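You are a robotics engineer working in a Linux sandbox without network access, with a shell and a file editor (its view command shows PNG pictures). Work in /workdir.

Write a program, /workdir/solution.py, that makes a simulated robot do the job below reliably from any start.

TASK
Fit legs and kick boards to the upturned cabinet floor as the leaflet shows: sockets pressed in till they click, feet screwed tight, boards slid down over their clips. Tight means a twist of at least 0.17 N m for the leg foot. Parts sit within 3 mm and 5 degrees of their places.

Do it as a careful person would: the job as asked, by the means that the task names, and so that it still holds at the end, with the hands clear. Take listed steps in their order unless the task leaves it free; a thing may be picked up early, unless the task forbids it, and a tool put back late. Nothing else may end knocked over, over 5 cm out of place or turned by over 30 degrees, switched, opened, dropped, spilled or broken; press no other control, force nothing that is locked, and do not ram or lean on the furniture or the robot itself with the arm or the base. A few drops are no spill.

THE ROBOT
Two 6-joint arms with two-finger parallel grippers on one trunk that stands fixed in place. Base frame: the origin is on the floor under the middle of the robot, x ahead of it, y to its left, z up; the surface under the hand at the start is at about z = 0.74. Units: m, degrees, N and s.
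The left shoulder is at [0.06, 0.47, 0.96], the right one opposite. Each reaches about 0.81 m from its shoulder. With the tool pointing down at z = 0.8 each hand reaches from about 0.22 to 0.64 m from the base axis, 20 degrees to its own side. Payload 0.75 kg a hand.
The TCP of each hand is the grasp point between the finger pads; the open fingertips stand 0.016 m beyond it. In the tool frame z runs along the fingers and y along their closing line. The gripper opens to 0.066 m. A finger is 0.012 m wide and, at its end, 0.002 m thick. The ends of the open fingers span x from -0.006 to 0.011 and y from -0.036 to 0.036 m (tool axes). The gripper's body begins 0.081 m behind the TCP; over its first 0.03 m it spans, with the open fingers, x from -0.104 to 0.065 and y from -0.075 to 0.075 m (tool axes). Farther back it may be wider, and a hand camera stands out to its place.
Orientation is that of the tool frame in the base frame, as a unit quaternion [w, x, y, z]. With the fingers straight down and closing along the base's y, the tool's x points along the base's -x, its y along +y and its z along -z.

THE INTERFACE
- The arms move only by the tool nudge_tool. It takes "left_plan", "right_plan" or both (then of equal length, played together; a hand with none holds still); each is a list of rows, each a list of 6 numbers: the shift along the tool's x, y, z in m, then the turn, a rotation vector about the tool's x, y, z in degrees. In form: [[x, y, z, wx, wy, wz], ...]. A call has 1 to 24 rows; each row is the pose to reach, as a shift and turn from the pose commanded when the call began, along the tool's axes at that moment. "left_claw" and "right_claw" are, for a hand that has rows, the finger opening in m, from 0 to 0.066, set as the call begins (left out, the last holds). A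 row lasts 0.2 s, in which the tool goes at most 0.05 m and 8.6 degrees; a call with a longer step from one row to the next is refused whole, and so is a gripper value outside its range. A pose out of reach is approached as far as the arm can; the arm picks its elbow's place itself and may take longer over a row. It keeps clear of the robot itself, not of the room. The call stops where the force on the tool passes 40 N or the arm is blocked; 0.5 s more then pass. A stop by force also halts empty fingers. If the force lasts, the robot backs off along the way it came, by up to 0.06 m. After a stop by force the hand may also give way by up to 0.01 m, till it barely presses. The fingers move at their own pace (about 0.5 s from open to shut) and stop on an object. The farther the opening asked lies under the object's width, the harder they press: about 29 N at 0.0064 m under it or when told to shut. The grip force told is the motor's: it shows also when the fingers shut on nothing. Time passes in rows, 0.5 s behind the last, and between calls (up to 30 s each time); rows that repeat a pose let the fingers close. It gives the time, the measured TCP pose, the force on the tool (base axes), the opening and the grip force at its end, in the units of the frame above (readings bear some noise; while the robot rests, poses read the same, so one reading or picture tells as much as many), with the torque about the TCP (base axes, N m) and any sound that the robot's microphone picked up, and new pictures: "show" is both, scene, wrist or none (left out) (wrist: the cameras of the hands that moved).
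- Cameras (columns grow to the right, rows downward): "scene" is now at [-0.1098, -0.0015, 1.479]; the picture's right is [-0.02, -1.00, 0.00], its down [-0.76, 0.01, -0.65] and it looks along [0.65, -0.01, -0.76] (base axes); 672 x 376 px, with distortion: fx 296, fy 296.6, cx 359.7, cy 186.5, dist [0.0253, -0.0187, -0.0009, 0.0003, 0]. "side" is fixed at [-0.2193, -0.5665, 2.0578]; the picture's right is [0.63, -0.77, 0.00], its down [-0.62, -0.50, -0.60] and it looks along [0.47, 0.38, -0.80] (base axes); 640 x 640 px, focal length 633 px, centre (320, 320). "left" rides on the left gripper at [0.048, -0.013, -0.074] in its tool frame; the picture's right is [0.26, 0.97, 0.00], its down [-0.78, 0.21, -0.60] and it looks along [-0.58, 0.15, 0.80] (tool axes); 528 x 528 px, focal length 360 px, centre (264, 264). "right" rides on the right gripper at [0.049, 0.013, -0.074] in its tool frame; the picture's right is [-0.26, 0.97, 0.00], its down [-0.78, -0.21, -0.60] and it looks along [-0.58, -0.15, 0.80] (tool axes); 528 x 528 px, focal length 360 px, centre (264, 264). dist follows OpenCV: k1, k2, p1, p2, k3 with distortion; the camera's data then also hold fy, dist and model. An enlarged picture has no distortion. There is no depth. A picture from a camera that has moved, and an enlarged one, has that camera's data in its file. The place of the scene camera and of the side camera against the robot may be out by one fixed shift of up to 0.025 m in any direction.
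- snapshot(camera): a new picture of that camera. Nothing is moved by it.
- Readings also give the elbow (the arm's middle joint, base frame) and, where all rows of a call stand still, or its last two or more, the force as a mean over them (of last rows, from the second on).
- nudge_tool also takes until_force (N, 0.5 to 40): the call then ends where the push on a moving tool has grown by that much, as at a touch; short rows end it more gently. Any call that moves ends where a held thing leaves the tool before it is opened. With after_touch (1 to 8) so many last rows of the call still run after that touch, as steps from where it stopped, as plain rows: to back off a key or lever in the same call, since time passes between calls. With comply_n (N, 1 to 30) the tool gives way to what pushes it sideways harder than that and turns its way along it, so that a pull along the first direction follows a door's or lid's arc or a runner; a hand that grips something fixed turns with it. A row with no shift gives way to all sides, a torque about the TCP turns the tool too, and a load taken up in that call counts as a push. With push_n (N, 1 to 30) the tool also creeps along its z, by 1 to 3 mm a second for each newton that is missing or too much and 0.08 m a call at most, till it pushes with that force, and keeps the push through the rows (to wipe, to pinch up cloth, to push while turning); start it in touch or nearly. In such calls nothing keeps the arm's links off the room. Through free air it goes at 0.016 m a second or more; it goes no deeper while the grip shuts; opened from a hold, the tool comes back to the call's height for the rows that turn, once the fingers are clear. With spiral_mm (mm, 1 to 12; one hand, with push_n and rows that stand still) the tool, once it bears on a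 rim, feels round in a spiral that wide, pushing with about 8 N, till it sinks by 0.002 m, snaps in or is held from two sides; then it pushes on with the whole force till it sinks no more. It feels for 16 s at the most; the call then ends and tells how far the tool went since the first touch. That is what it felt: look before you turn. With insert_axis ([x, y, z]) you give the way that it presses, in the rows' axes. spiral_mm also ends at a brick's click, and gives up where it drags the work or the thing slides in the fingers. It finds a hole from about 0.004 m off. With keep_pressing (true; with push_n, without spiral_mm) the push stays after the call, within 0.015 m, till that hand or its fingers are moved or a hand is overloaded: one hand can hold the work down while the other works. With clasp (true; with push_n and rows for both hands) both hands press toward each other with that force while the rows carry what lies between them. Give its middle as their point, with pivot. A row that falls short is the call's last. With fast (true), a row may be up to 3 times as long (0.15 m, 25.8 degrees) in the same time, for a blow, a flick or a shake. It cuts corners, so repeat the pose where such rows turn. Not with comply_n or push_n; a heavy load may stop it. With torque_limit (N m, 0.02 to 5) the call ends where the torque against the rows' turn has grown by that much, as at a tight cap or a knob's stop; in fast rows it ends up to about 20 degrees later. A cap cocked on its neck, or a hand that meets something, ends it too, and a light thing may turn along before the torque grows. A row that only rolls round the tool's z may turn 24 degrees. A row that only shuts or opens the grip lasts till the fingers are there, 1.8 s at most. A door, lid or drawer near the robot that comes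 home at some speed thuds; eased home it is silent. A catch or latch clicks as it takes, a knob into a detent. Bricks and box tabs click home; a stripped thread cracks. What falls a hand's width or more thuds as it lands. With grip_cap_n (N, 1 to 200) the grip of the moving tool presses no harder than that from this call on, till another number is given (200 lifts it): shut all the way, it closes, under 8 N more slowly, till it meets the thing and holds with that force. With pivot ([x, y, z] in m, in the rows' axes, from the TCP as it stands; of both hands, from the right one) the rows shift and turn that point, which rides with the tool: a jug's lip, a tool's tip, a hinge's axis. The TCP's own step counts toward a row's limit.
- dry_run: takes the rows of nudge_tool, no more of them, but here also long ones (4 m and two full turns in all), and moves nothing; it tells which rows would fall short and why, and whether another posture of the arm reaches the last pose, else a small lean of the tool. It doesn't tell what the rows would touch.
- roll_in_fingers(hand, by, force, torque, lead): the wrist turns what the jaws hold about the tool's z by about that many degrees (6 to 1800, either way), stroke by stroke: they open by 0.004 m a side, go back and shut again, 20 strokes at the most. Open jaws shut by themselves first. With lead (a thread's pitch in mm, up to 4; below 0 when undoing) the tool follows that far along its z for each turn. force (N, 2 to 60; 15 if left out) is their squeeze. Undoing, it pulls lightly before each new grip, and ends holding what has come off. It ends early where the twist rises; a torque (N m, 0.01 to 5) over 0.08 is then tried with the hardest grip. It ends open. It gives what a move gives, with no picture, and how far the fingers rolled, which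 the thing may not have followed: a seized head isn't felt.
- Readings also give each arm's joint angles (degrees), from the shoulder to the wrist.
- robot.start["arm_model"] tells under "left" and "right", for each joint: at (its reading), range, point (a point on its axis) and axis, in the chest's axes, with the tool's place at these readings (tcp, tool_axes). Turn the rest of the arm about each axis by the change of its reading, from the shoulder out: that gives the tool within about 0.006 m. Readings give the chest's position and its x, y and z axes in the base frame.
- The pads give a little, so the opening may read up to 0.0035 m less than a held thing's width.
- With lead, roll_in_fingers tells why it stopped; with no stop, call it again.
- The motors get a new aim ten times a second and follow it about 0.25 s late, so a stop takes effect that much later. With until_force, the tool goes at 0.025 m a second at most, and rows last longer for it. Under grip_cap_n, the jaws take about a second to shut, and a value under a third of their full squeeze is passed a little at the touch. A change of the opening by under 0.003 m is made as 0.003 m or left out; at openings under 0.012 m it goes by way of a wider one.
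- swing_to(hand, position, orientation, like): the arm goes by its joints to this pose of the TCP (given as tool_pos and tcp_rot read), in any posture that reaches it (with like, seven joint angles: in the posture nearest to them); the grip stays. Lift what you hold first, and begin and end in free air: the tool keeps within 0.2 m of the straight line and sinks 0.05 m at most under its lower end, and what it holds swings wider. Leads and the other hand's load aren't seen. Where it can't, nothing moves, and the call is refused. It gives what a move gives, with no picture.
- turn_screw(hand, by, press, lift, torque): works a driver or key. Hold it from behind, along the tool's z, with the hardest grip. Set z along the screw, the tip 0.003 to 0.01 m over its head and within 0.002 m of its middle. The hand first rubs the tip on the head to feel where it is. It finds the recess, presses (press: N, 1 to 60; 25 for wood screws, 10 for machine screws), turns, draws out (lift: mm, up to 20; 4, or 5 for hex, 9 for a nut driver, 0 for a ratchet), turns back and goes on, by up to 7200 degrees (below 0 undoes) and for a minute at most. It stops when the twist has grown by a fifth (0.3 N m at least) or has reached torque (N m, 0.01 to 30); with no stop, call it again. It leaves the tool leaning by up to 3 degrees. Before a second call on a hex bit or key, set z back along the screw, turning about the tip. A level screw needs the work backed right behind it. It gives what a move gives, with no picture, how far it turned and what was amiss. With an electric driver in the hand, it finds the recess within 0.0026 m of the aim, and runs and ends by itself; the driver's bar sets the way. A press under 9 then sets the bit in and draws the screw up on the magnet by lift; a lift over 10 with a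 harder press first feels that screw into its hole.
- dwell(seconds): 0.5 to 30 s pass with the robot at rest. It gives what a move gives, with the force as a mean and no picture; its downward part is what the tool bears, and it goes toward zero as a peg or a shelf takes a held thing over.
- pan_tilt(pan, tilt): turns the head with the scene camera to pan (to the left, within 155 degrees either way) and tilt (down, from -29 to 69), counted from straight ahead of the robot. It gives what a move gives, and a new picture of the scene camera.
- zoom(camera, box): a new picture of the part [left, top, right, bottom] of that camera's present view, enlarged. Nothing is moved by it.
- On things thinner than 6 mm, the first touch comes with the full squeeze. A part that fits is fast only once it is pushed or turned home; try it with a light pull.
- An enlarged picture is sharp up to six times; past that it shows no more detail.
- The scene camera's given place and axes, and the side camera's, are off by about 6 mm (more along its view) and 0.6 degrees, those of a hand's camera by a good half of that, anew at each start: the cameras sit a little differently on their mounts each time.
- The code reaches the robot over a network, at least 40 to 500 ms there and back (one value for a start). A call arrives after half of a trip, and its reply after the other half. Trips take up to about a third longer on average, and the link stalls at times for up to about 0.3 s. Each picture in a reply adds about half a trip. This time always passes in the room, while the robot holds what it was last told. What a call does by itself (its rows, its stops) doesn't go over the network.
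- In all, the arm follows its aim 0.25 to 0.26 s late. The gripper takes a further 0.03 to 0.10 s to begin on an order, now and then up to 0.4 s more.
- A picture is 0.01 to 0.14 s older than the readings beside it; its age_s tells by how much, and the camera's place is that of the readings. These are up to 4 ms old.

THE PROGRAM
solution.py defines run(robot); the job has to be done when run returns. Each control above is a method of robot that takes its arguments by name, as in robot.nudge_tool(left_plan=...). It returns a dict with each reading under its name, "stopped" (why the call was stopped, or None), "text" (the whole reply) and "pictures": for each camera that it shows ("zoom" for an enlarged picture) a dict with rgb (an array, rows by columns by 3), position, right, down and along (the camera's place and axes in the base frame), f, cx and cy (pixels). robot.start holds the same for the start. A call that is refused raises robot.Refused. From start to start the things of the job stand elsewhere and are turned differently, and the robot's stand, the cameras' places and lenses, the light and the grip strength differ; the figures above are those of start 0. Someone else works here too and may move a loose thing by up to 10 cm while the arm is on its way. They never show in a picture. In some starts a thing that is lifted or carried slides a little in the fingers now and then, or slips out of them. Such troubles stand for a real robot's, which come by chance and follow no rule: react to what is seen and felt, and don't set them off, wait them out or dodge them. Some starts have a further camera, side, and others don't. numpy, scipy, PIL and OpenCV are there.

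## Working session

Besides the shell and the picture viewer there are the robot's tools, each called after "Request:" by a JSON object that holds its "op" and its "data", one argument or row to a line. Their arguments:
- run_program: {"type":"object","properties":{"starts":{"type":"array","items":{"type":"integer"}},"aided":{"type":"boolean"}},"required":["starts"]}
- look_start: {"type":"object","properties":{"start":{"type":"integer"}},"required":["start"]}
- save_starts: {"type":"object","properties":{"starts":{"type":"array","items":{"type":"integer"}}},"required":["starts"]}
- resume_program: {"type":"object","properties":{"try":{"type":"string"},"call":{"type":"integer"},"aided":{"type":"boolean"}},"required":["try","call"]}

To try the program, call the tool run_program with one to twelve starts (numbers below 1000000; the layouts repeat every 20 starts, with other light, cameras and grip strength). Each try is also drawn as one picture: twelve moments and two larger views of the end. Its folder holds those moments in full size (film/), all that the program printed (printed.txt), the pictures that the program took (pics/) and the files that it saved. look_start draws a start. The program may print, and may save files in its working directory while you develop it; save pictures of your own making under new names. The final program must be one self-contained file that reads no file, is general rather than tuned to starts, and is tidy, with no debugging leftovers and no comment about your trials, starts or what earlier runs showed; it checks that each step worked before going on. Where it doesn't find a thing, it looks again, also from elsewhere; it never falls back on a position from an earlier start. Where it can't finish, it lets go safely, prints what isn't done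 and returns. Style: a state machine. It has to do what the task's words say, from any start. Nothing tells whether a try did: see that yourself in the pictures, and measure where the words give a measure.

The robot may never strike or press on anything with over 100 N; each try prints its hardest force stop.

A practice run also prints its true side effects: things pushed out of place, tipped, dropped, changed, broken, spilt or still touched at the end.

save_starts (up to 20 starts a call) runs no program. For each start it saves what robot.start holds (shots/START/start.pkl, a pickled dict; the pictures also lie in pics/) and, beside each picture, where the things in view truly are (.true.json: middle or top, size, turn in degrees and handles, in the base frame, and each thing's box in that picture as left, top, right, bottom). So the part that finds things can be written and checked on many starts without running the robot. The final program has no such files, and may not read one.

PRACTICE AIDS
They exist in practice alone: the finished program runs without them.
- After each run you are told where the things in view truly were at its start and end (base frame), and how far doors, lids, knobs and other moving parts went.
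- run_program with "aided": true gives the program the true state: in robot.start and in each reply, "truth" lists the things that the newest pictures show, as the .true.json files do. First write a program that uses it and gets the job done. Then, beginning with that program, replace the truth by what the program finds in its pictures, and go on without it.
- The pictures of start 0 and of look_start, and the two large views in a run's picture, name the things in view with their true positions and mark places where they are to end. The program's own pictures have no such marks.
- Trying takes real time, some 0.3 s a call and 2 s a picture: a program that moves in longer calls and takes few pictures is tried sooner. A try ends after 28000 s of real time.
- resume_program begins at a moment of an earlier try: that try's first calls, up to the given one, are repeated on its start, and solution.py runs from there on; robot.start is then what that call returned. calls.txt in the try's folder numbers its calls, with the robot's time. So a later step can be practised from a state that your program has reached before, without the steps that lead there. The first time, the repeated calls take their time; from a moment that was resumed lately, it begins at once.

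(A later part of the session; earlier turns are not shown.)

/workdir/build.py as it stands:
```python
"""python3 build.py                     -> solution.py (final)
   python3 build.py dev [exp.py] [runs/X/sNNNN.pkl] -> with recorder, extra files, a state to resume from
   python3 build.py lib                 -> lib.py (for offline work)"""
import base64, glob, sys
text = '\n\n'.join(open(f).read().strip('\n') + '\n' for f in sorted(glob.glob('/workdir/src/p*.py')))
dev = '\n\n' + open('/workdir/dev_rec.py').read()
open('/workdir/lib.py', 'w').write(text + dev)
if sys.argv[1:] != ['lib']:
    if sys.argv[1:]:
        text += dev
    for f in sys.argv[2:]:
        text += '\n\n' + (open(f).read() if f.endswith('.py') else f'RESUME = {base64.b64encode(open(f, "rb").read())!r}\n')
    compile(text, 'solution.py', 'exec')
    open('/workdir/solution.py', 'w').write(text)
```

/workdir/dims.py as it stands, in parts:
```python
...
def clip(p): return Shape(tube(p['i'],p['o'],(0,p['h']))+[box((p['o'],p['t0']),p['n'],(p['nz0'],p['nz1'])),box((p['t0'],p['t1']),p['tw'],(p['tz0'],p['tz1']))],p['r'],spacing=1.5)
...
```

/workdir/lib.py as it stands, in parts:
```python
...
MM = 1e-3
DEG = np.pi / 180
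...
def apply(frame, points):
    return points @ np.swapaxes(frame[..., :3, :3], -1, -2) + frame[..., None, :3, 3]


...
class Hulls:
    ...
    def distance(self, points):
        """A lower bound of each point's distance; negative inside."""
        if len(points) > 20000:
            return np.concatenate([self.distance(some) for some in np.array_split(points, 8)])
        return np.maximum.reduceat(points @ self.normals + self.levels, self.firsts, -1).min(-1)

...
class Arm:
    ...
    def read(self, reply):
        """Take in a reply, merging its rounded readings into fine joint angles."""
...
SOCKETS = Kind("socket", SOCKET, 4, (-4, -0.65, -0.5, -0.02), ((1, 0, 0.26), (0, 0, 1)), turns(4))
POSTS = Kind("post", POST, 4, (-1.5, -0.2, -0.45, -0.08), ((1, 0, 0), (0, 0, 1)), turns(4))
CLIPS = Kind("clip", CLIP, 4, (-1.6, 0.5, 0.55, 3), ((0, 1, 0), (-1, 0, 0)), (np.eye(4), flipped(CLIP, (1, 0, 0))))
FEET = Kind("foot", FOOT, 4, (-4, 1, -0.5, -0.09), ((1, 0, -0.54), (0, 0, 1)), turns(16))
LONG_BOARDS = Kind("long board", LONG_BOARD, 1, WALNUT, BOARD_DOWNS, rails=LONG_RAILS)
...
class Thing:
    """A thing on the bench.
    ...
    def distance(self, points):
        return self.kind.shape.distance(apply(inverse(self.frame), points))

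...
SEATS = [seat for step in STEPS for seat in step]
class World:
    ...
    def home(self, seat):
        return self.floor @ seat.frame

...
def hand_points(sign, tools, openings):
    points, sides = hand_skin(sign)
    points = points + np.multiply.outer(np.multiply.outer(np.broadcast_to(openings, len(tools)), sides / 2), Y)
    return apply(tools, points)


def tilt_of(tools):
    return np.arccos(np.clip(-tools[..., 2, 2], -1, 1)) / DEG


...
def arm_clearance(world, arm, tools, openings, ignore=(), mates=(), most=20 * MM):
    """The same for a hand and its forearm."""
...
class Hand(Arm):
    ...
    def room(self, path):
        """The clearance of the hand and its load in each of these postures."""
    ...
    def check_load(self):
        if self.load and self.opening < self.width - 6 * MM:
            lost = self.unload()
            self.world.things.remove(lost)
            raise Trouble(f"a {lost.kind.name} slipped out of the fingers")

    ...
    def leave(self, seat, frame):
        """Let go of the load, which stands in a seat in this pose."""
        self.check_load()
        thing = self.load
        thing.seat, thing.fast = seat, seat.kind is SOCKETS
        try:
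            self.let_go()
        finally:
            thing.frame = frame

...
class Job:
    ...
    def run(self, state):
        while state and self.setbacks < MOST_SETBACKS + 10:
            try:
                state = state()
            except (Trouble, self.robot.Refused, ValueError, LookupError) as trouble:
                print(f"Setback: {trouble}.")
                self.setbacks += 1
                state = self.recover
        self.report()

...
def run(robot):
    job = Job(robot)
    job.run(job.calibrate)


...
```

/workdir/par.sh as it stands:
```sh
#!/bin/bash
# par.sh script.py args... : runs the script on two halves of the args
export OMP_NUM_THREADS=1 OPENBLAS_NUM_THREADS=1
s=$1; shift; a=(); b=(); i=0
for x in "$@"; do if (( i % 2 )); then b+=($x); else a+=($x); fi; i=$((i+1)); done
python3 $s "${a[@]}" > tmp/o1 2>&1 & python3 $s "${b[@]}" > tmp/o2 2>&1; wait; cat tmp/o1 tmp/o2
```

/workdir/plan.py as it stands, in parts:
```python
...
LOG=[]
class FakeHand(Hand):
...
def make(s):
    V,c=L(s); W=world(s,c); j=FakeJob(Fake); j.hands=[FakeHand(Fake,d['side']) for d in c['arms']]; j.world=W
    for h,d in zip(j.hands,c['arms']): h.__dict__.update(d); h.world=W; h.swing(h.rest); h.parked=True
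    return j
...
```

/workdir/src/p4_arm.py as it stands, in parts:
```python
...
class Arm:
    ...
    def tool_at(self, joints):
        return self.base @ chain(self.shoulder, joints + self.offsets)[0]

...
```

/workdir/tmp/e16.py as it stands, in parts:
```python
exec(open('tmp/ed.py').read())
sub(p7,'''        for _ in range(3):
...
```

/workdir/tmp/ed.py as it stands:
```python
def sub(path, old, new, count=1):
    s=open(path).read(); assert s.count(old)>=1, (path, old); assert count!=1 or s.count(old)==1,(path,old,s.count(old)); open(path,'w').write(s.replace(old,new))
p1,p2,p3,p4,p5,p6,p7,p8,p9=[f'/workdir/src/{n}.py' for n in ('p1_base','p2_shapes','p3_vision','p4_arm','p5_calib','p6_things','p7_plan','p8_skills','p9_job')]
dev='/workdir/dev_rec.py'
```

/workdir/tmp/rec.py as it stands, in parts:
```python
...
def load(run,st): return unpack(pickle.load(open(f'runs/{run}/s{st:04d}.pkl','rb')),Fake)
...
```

View /workdir/tmp/s.jpg

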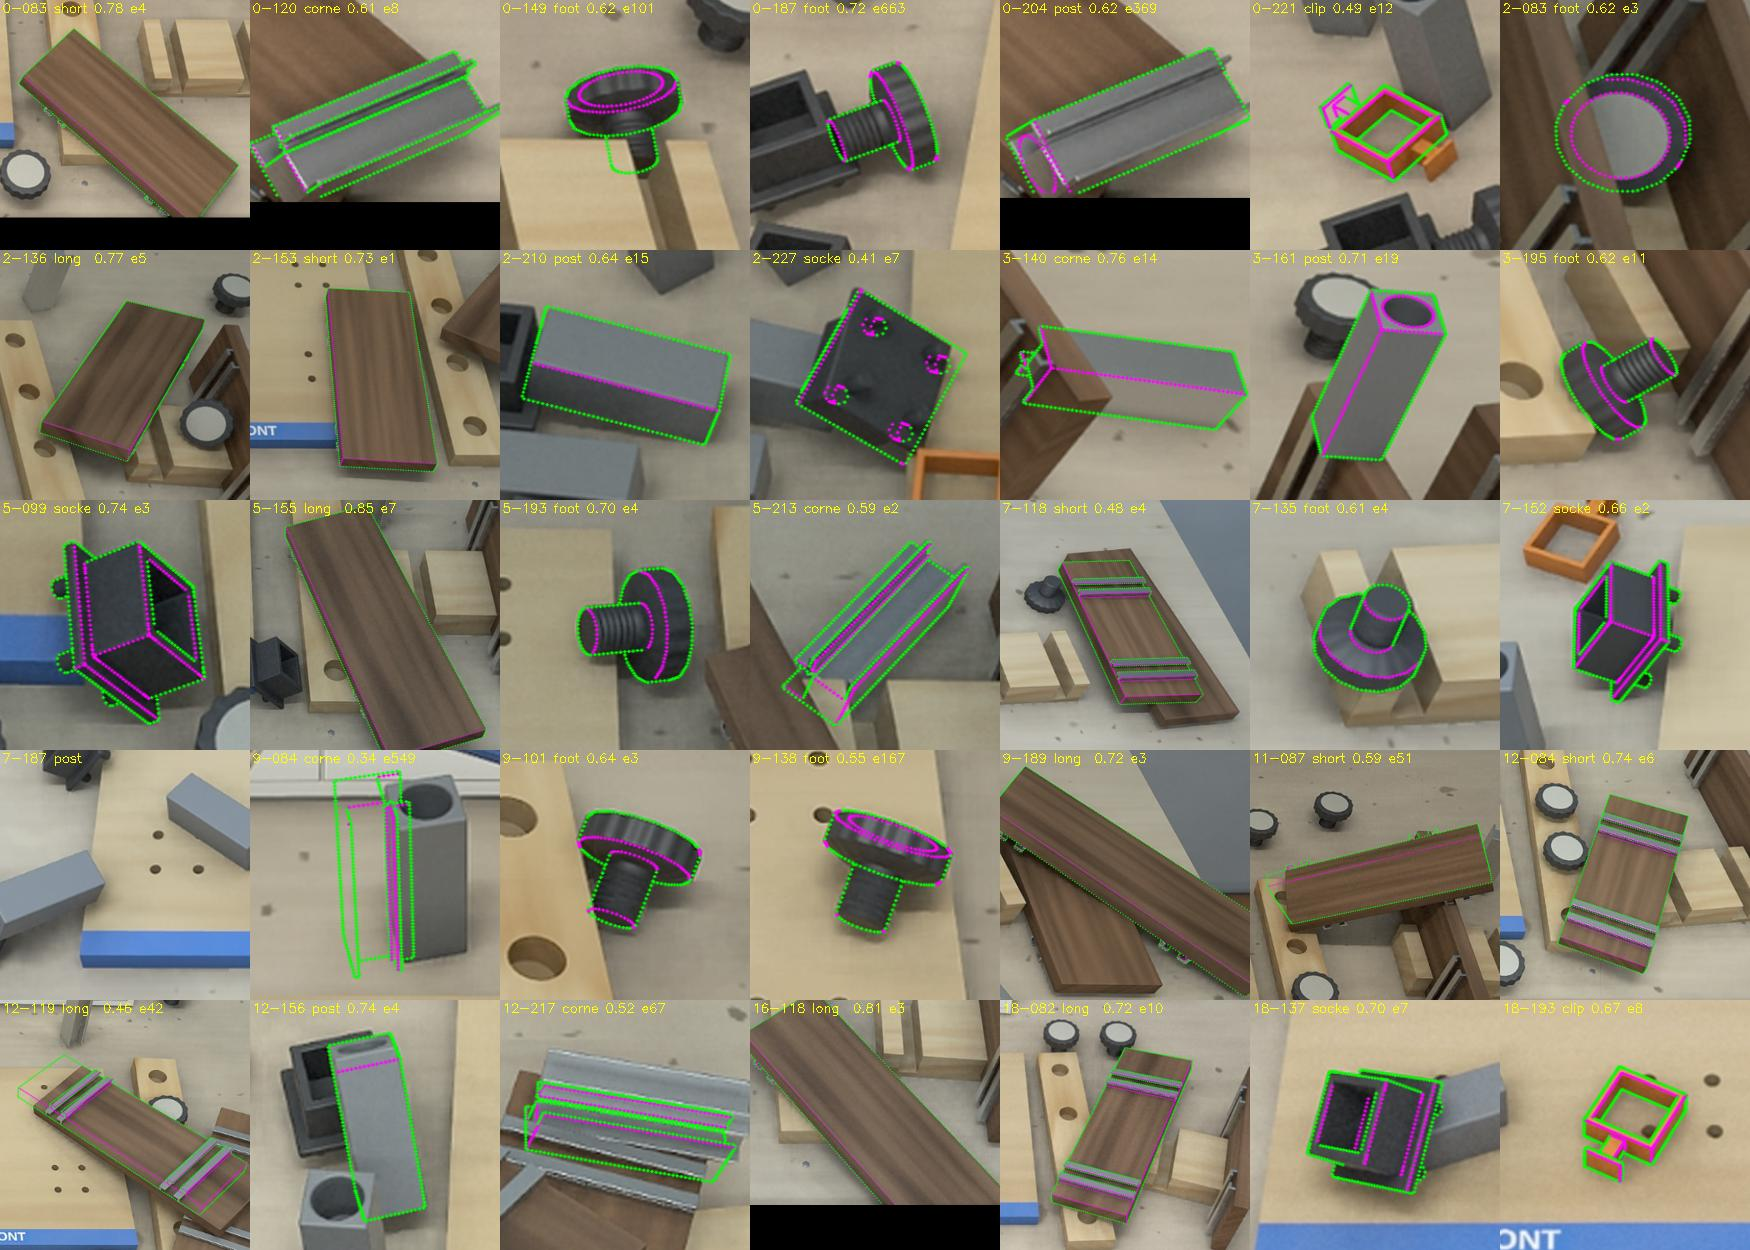

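```bash
cd /workdir && mkdir -p tmp/wbak && cp tmp/world*.pkl tmp/wbak/ && time ./par.sh det.py $(seq 0 19)
```

```text
0 28s co52 MISSING []
2 22s st56 lo58!!11mm0d sh58!!12mm0d MISSING ['rack']
4 17s st55 po59!!7mm10d co47!!5mm47d MISSING []
6 22s st54 MISSING []
8 21s st36 po78!!7mm6d MISSING []
10 17s st14 sh52 MISSING []
12 23s st46 sh56 co52 MISSING []
14 22s st54 sh67!!4mm90dL lo58 fo63L MISSING []
16 15s sh55 MISSING []
18 23s st55 sh62!!13mm1d lo65!!14mm1d co62!!14mm0d MISSING []
1 14s st31 sh57 MISSING []
3 26s st35 sh69!!16mm1d cl72!!11mm1d cl64!!11mm1d co60!!17mm0d MISSING ['rack']
5 24s st54 sh58 co48 MISSING []
7 21s st50 ra55 po56!!2mm16d MISSING []
9 21s st57 co55 MISSING []
11 18s st54 MISSING []
13 25s st49 fo53 MISSING []
15 26s st50 co50!!9mm11d MISSING []
17 21s st56 ra54 co66!!8mm4d MISSING []
19 21s st54 ra54 cl62!!15mm90d co56 MISSING []
real	3m40.136s
user	7m6.568s
sys	0m1.590s
```

```bash
cd /workdir && ls -la --time-style=full-iso tmp/wbak | head -5; python3 - <<'E'
import pickle,numpy as np
for s in range(20):
    a,b=[pickle.load(open(f'tmp/{d}world{s}.pkl','rb')) for d in ('wbak/','')]
    out=[]
    for n,f in b:
        d=min([(np.linalg.norm(f[:3,3]-g[:3,3])*1e3,np.degrees(np.arccos(np.clip((np.trace(f[:3,:3].T@g[:3,:3])-1)/2,-1,1)))) for m,g in a if m==n],default=(999,0))
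        if d[0]>3 or (d[1]>4 and n not in('foot',)): out.append(f'{n}:{d[0]:.0f}mm/{d[1]:.0f}')
    print(s,len(a),len(b),out)
E
```

```text
total 140
drwxr-xr-x  2 agent agent 4096 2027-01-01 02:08:51.013019422 +0000 .
drwxr-xr-x 13 agent agent 4096 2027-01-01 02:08:51.002214673 +0000 ..
-rw-r--r--  1 agent agent 4010 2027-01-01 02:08:51.009018332 +0000 world0.pkl
-rw-r--r--  1 agent agent 4010 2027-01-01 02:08:51.009146972 +0000 world1.pkl
0 23 23 []
1 23 23 []
2 22 22 []
3 22 22 []
4 23 23 []
5 23 23 []
6 23 23 []
7 23 23 []
8 23 23 []
9 23 23 []
10 23 23 []
11 23 23 []
12 23 23 []
13 23 23 []
14 23 23 []
15 23 23 []
16 23 23 []
17 23 23 []
18 23 23 []
19 23 23 []
```

View /workdir/tmp/det14.jpg

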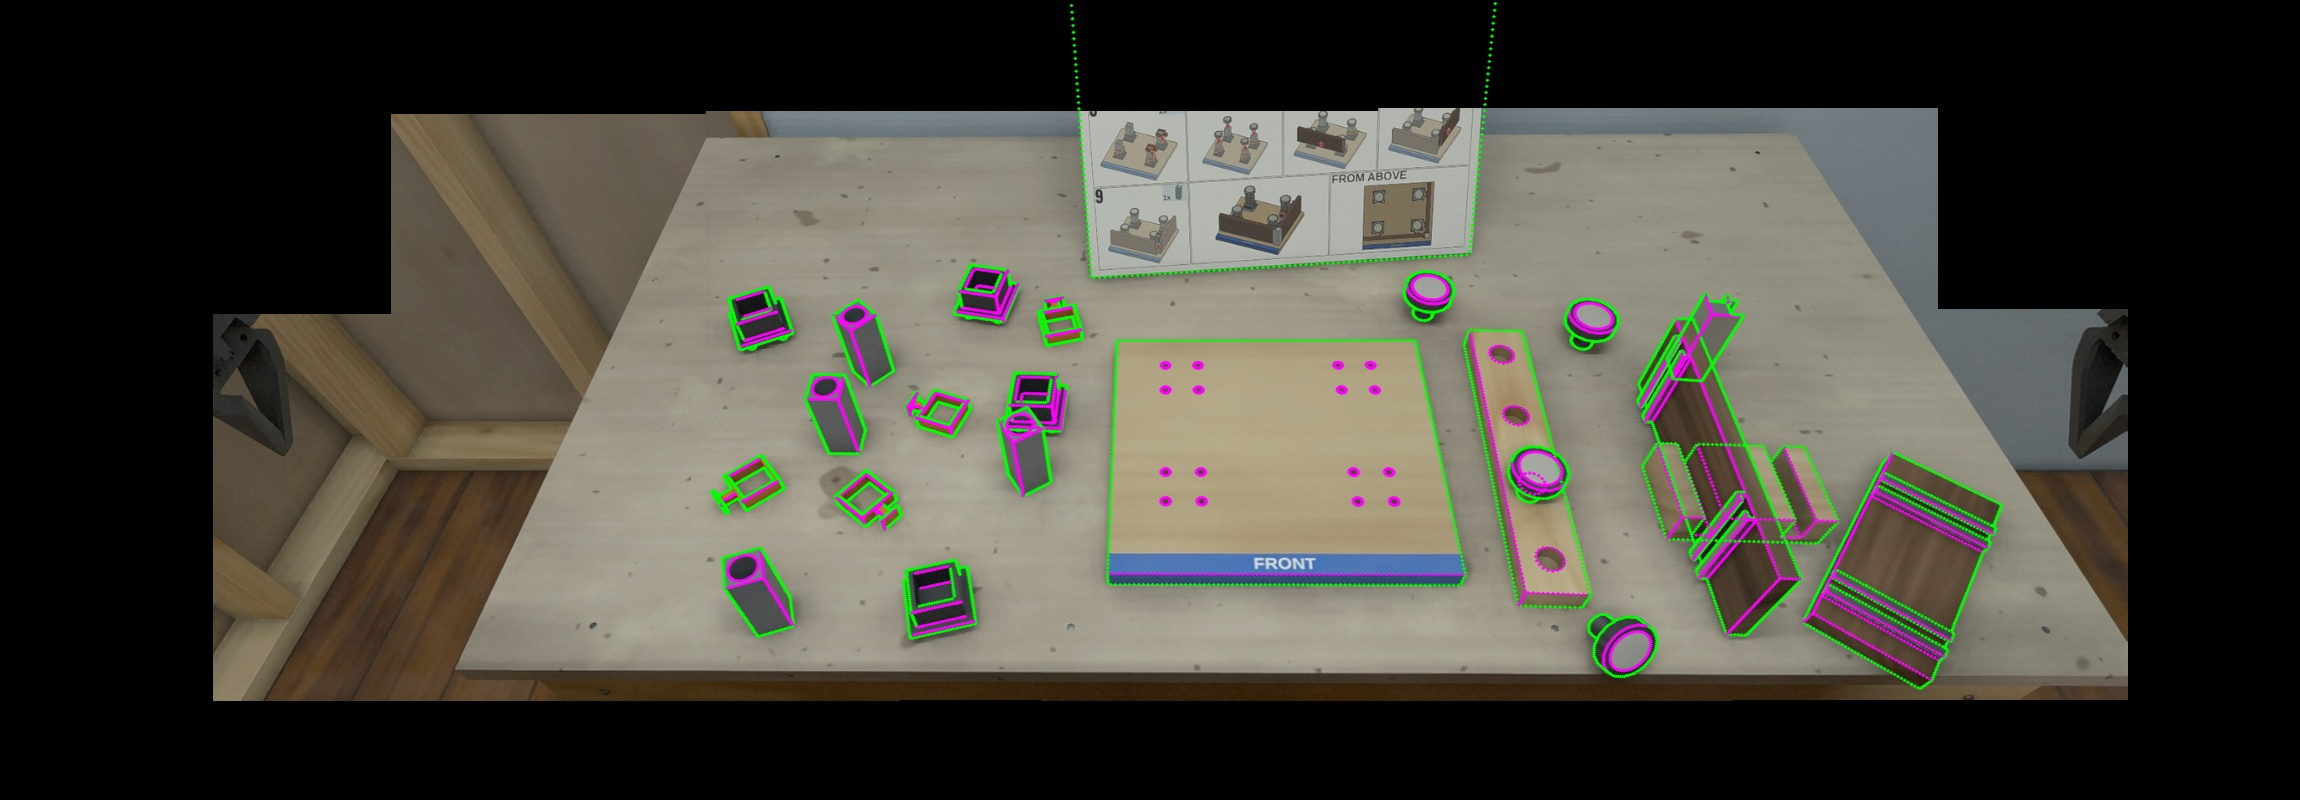

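```bash
cd /workdir; for d in runs/03[0125]_start*; do f=$d/printed.txt; [ -f $d/o.txt ] && f=$d/o.txt; echo "$(basename $d): $(grep -o 'Setback: .*\|Not done.*\|All parts.*' $f | sed 's/Setback: //; s/ out of the fingers//; s/the //g' | uniq -c | awk '{c=$1; $1=""; printf "%s%s |", $0, (c>1?" x"c:"")}' | cut -c1-330)"; done
```

```text
030_start22:  All parts are fitted. |
030_start25:  socket would not go in. | socket was not made out past post. | foot would not go in. x6 | Not done: 1 x foot, 1 x long board, 1 x short board, 1 x corner trim |
030_start27:  All parts are fitted. |
030_start30:  post would not go in. | All parts are fitted. |
030_start39:  a corner trim is not where it was. | All parts are fitted. |
030_start54:  post would not go in. | left arm was stopped in row 1 (left hand): held thing left tool; commanded pose is now measured one. | a clip is not where it was. | right arm was stopped in row 10 (right hand): held thing left tool; commanded pose is now measured one. | All parts are fitted. |
031_start24:  socket would not go in. | All parts are fitted. |
031_start26:  socket would not go in. | a foot is not where it was. | All parts are fitted. |
031_start28:  left arm was stopped in row 17 (left hand): held thing left tool; commanded pose is now measured one. | left arm was stopped in row 7 (left hand): arm was blocked; commanded pose is now measured one. | fingers did not close on corner trim. x2 | Not done: 1 x corner trim |
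031_start35:  foot was not made out on its post. | fingers did not close on corner trim. x2 | All parts are fitted. |
031_start38:  right arm was stopped in row 6 (right hand): arm was blocked; commanded pose is now measured one. | a socket is not where it was. x2 | fingers did not close on socket. x2 | socket would not go in. | fingers did not close on corner trim. | All parts are fitted. |
031_start40:  clip would not go in. | foot was not made out on its post. | no corner trim was found that a hand can fit. | Not done: 1 x corner trim |
031_start43:  fingers did not close on corner trim. | All parts are fitted. |
031_start45:  no corner trim was found that a hand can fit. x2 | Not done: 1 x corner trim |
032_start29:  All parts are fitted. |
032_start31:  a socket is not where it was. | All parts are fitted. |
032_start37:  left arm cannot reach that far. | All parts are fitted. |
032_start44:  a foot is not where it was. | All parts are fitted. |
032_start48:  All parts are fitted. |
032_start58:  floor was not made out past socket. | socket would not go in. | right arm was stopped in row 12 (right hand): held thing left tool; commanded pose is now measured one. | fingers did not close on foot. | right arm was stopped in row 13 (right hand): held thing left tool; commanded pose is now measured one. | no short board was f
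032_start60:  fingers did not close on clip. | right arm was stopped in row 1 (right hand): held thing left tool; commanded pose is now measured one. | fingers did not close on foot. | a foot is not where it was. | no foot was found that a hand can fit. x4 | Not done: 1 x foot, 1 x long board, 1 x short board, 1 x corner trim |
032_start63:  fingers did not get down beside clip. | right arm was stopped in row 8 (right hand): held thing left tool; commanded pose is now measured one. | All parts are fitted. |
032_start65:  a socket is not where it was. | All parts are fitted. |
032_start74:  All parts are fitted. |
035_start81:  All parts are fitted. |
035_start82:  a clip is not where it was. | All parts are fitted. |
035_start86:  All parts are fitted. |
035_start87:  All parts are fitted. |
035_start89:  All parts are fitted. |
035_start92:  a socket is not where it was. | right arm was kept from its aim. x2 | right arm was stopped in row 7 (right hand): held thing left tool; commanded pose is now measured one. | no corner trim was found that a hand can fit. | a corner trim is not where it was. | no corner trim was found that a hand can fit. x4 | a corner trim is n
035_start93:  hand was pushed off its line. | All parts are fitted. |
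035_start95:  a socket is not where it was. | All parts are fitted. |
035_start97:  a socket is not where it was. | right arm was stopped in row 20 (right hand): held thing left tool; commanded pose is now measured one. | no post was found that a hand can fit. x7 | Not done: 1 x post, 4 x clip, 4 x foot, 1 x long board, 1 x short board, 1 x corner trim |
035_start99:  right arm was stopped in row 12 (right hand): force on tool passed its limit at 40 N (readings are from after stop); commanded pose is now measured one. | right arm was stopped in row 4 (right hand): force on tool passed its limit at 43 N (readings are from after stop); commanded pose is now measured one. | right arm was kept f
```

```bash
cd /workdir && cat > tmp/e17.py <<'E'
exec(open('tmp/ed.py').read())
sub(p8,'''        thing.seat, thing.fast = seat, seat.kind is SOCKETS
''','''        thing.seat, thing.fast, thing.twist = seat, seat.kind is SOCKETS, 0.0
''')
E
python3 tmp/e17.py && python3 build.py lib && cat tmp/r93.py && (python3 -m pyflakes lib.py 2>/dev/null | head); time ./par.sh plan.py 14 3
```

```text
import sys; sys.path.insert(0,'.')
from replay import *
import lib,time,os
for run in sys.argv[1:]:
    run='035_start'+run
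    if not os.path.exists(f'runs/{run}/state.pkl'): os.system(f'python3 replay.py {run} >/dev/null 2>&1')
    job=state(run); w=job.world
    w.things=[t for t in w.things if t.kind not in PARTS]
    for s in SEATS: w.things.append(Thing(s.kind,w.home(s),s,fast=True))
    P=pics(run); N=sorted(P); head=lambda n:json.load(open(P[n][:-3]+'json'))['position'][2]>1.4
    ends=[k for k in range(len(N)-4) if all(head(n) for n in N[k:k+5]) and not head(N[k-1]) and N[k+4]-N[k]==4 and (k+5==len(N) or not head(N[k+5])) and N[k]>N[-1]-260]
    t=w.things[-1]; out=[]
    for k in ends:
        feed(job,run,N[k:k+5]); Finder(job.head.overview(w.bench,1,2),w).find_floor(); s=f'{N[k]} '
        for n in N[k-2:k]:
            h,v=wrist(job,run,n,.03); home=w.home(t.seat)
            fr,sh=locate(TRIM,v,turned(TRIM,home,range(-9,10,3)),disc(6*MM,1.2*MM),LEVEL,screens(w.things,t),4); m=pose(TRIM.middle)
            s+=f'wrist {mmdeg(inverse(home@m)@fr@m)[[0,1,5]].round(1)} {sh:.2f} '
        for b in w.all(*BOARDS,TRIMS):
            Finder(job.head.look(b.corners,.02),w).judge(b); m=pose(b.kind.shape.middle); s+=f'| {mmdeg(inverse(w.home(b.seat)@m)@b.frame@m)[[0,1,5]].round(1)}'
        out.append(s)
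    print(run,*out,sep='\n')
14 178s mem=240 n=28 rows=6622 calls=572 r l down r l l down r r l down r l l down r l l down r l down r l down r r swr105/40 r swr335/0 r swr335/0 r swr335/0 lo16r0c0 reseat-lor0c1.0w16o24 sh17r40c4 down [room 0] sh17l0c0 down sh17r25c0 reseat-shr0c1.0w16o24 co18r15c0 tampr0 reseat-cor5c10.0w21o29 <<All parts are fitted.>>
3 146s mem=241 n=27 rows=7021 calls=600 r l down r l down r l down r r r l l down r l down r l down r l down r cl11l50c6 down r r swr80/50 r swr135/25 r swr155/20 r swr335/0 lo16r0c0 reseat-lor0c1.0w16o24 sh17r5c0 reseat-shr0c1.0w16o24 co18r35c1 tampr0 reseat-cor5c9.9w21o29 <<All parts are fitted.>>
real	2m58.557s
user	5m3.943s
sys	0m18.175s
```

```bash
cd /workdir && cat > tmp/d14.py <<'E'
import sys; sys.path.insert(0,'/workdir')
from plan import *
j=make(14); w=j.world
w.things=[t for t in w.things if t.kind not in (SOCKETS,POSTS,CLIPS,FEET,LONG_BOARDS)]
for s in SEATS[:17]: w.things.append(Thing(s.kind,w.home(s),s,fast=True,tries=3))
old=FakeHand.follow
def follow(s,path,claw=None):
    if s.travelling and s.load:
        c=np.array([s.joints,*path]); p=np.linspace(c[:-1],c[1:],4,axis=1)[:,1:].reshape(-1,6); r=s.room(p)
        if r.min()<8*MM:
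            print(s.side,(r*1e3).round().astype(int)); k=r.argmin(); T=s.tool_at(p[k]); pts=apply(T@s.hold,s.load.kind.skin)
            print('tool',T[:3,3].round(3),tilt_of(T),'lowest',pts[:,2].min(),[(t.kind.name,round(t.distance(pts).min()*1e3)) for t in w.things if t is not s.load and t.distance(pts).min()<.03], arm_clearance(w,s,T[None],s.opening,[s.load]))
    old(s,path,claw)
FakeHand.follow=follow
j.run(j.choose); print(' '.join(LOG))
E
python3 tmp/d14.py
```

```text
sh17r40c4 down [room 0] sh17l0c0 down sh17r25c0 reseat-shr0c1.0w16o24 co18r15c0 tampr0 reseat-cor5c10.0w21o29 <<All parts are fitted.>>
```

```bash
cd /workdir && python3 - <<'E'
s=open('tmp/d14.py').read()
s=s.replace("if s.travelling and s.load:","if s.travelling:").replace("r.min()<8*MM","r.min()<3*MM").replace("pts=apply(T@s.hold,s.load.kind.skin)","pts=hand_points(s.sign,T[None],s.opening)[0]; print((c/DEG).round())")
open('tmp/d14.py','w').write(s)
E
python3 tmp/d14.py
```

```text
right [ 3  6  9 12 16 19 22 25 29 32 35 39 40 40 40 40 40 40 40 40 40 40 40 40 40 40 40 40 40 40]
[[ 63.  51.  66.  52.  25. -65.]
 [ 63.  50.  66.  50.  26. -63.]
 [ 63.  49.  66.  49.  26. -61.]
 [ 63.  48.  66.  47.  27. -59.]
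 [ 63.  47.  65.  45.  28. -58.]
 [ 63.  46.  65.  44.  29. -56.]
 [ 63.  45.  64.  42.  30. -54.]
 [ 63.  45.  64.  42.  30. -54.]
 [ 63.  45.  64.  42.  30. -54.]
 [-23. -29. 119.   0.  90. -23.]
 [-23. -29. 119.   0.  90. -23.]]
tool [0.3  0.16 0.84] 50.00335758352291 lowest 0.8323556962009688 [('short board', 3)] [0.]
sh17r40c4 down [room 0] sh17l0c0 down sh17r25c0 reseat-shr0c1.0w16o24 co18r15c0 tampr0 reseat-cor5c10.0w21o29 <<All parts are fitted.>>
```

```bash
cd /workdir && python3 build.py && python3 -c "import ast;ast.parse(open('solution.py').read())" && wc -l solution.py && grep -n "open(\|pickle\|truth" solution.py; rm -rf tmp/src_run036; cp -r src tmp/src_run036; cp solution.py tmp/solution_run036.py; pgrep -a python
```

```text
2691 solution.py
```

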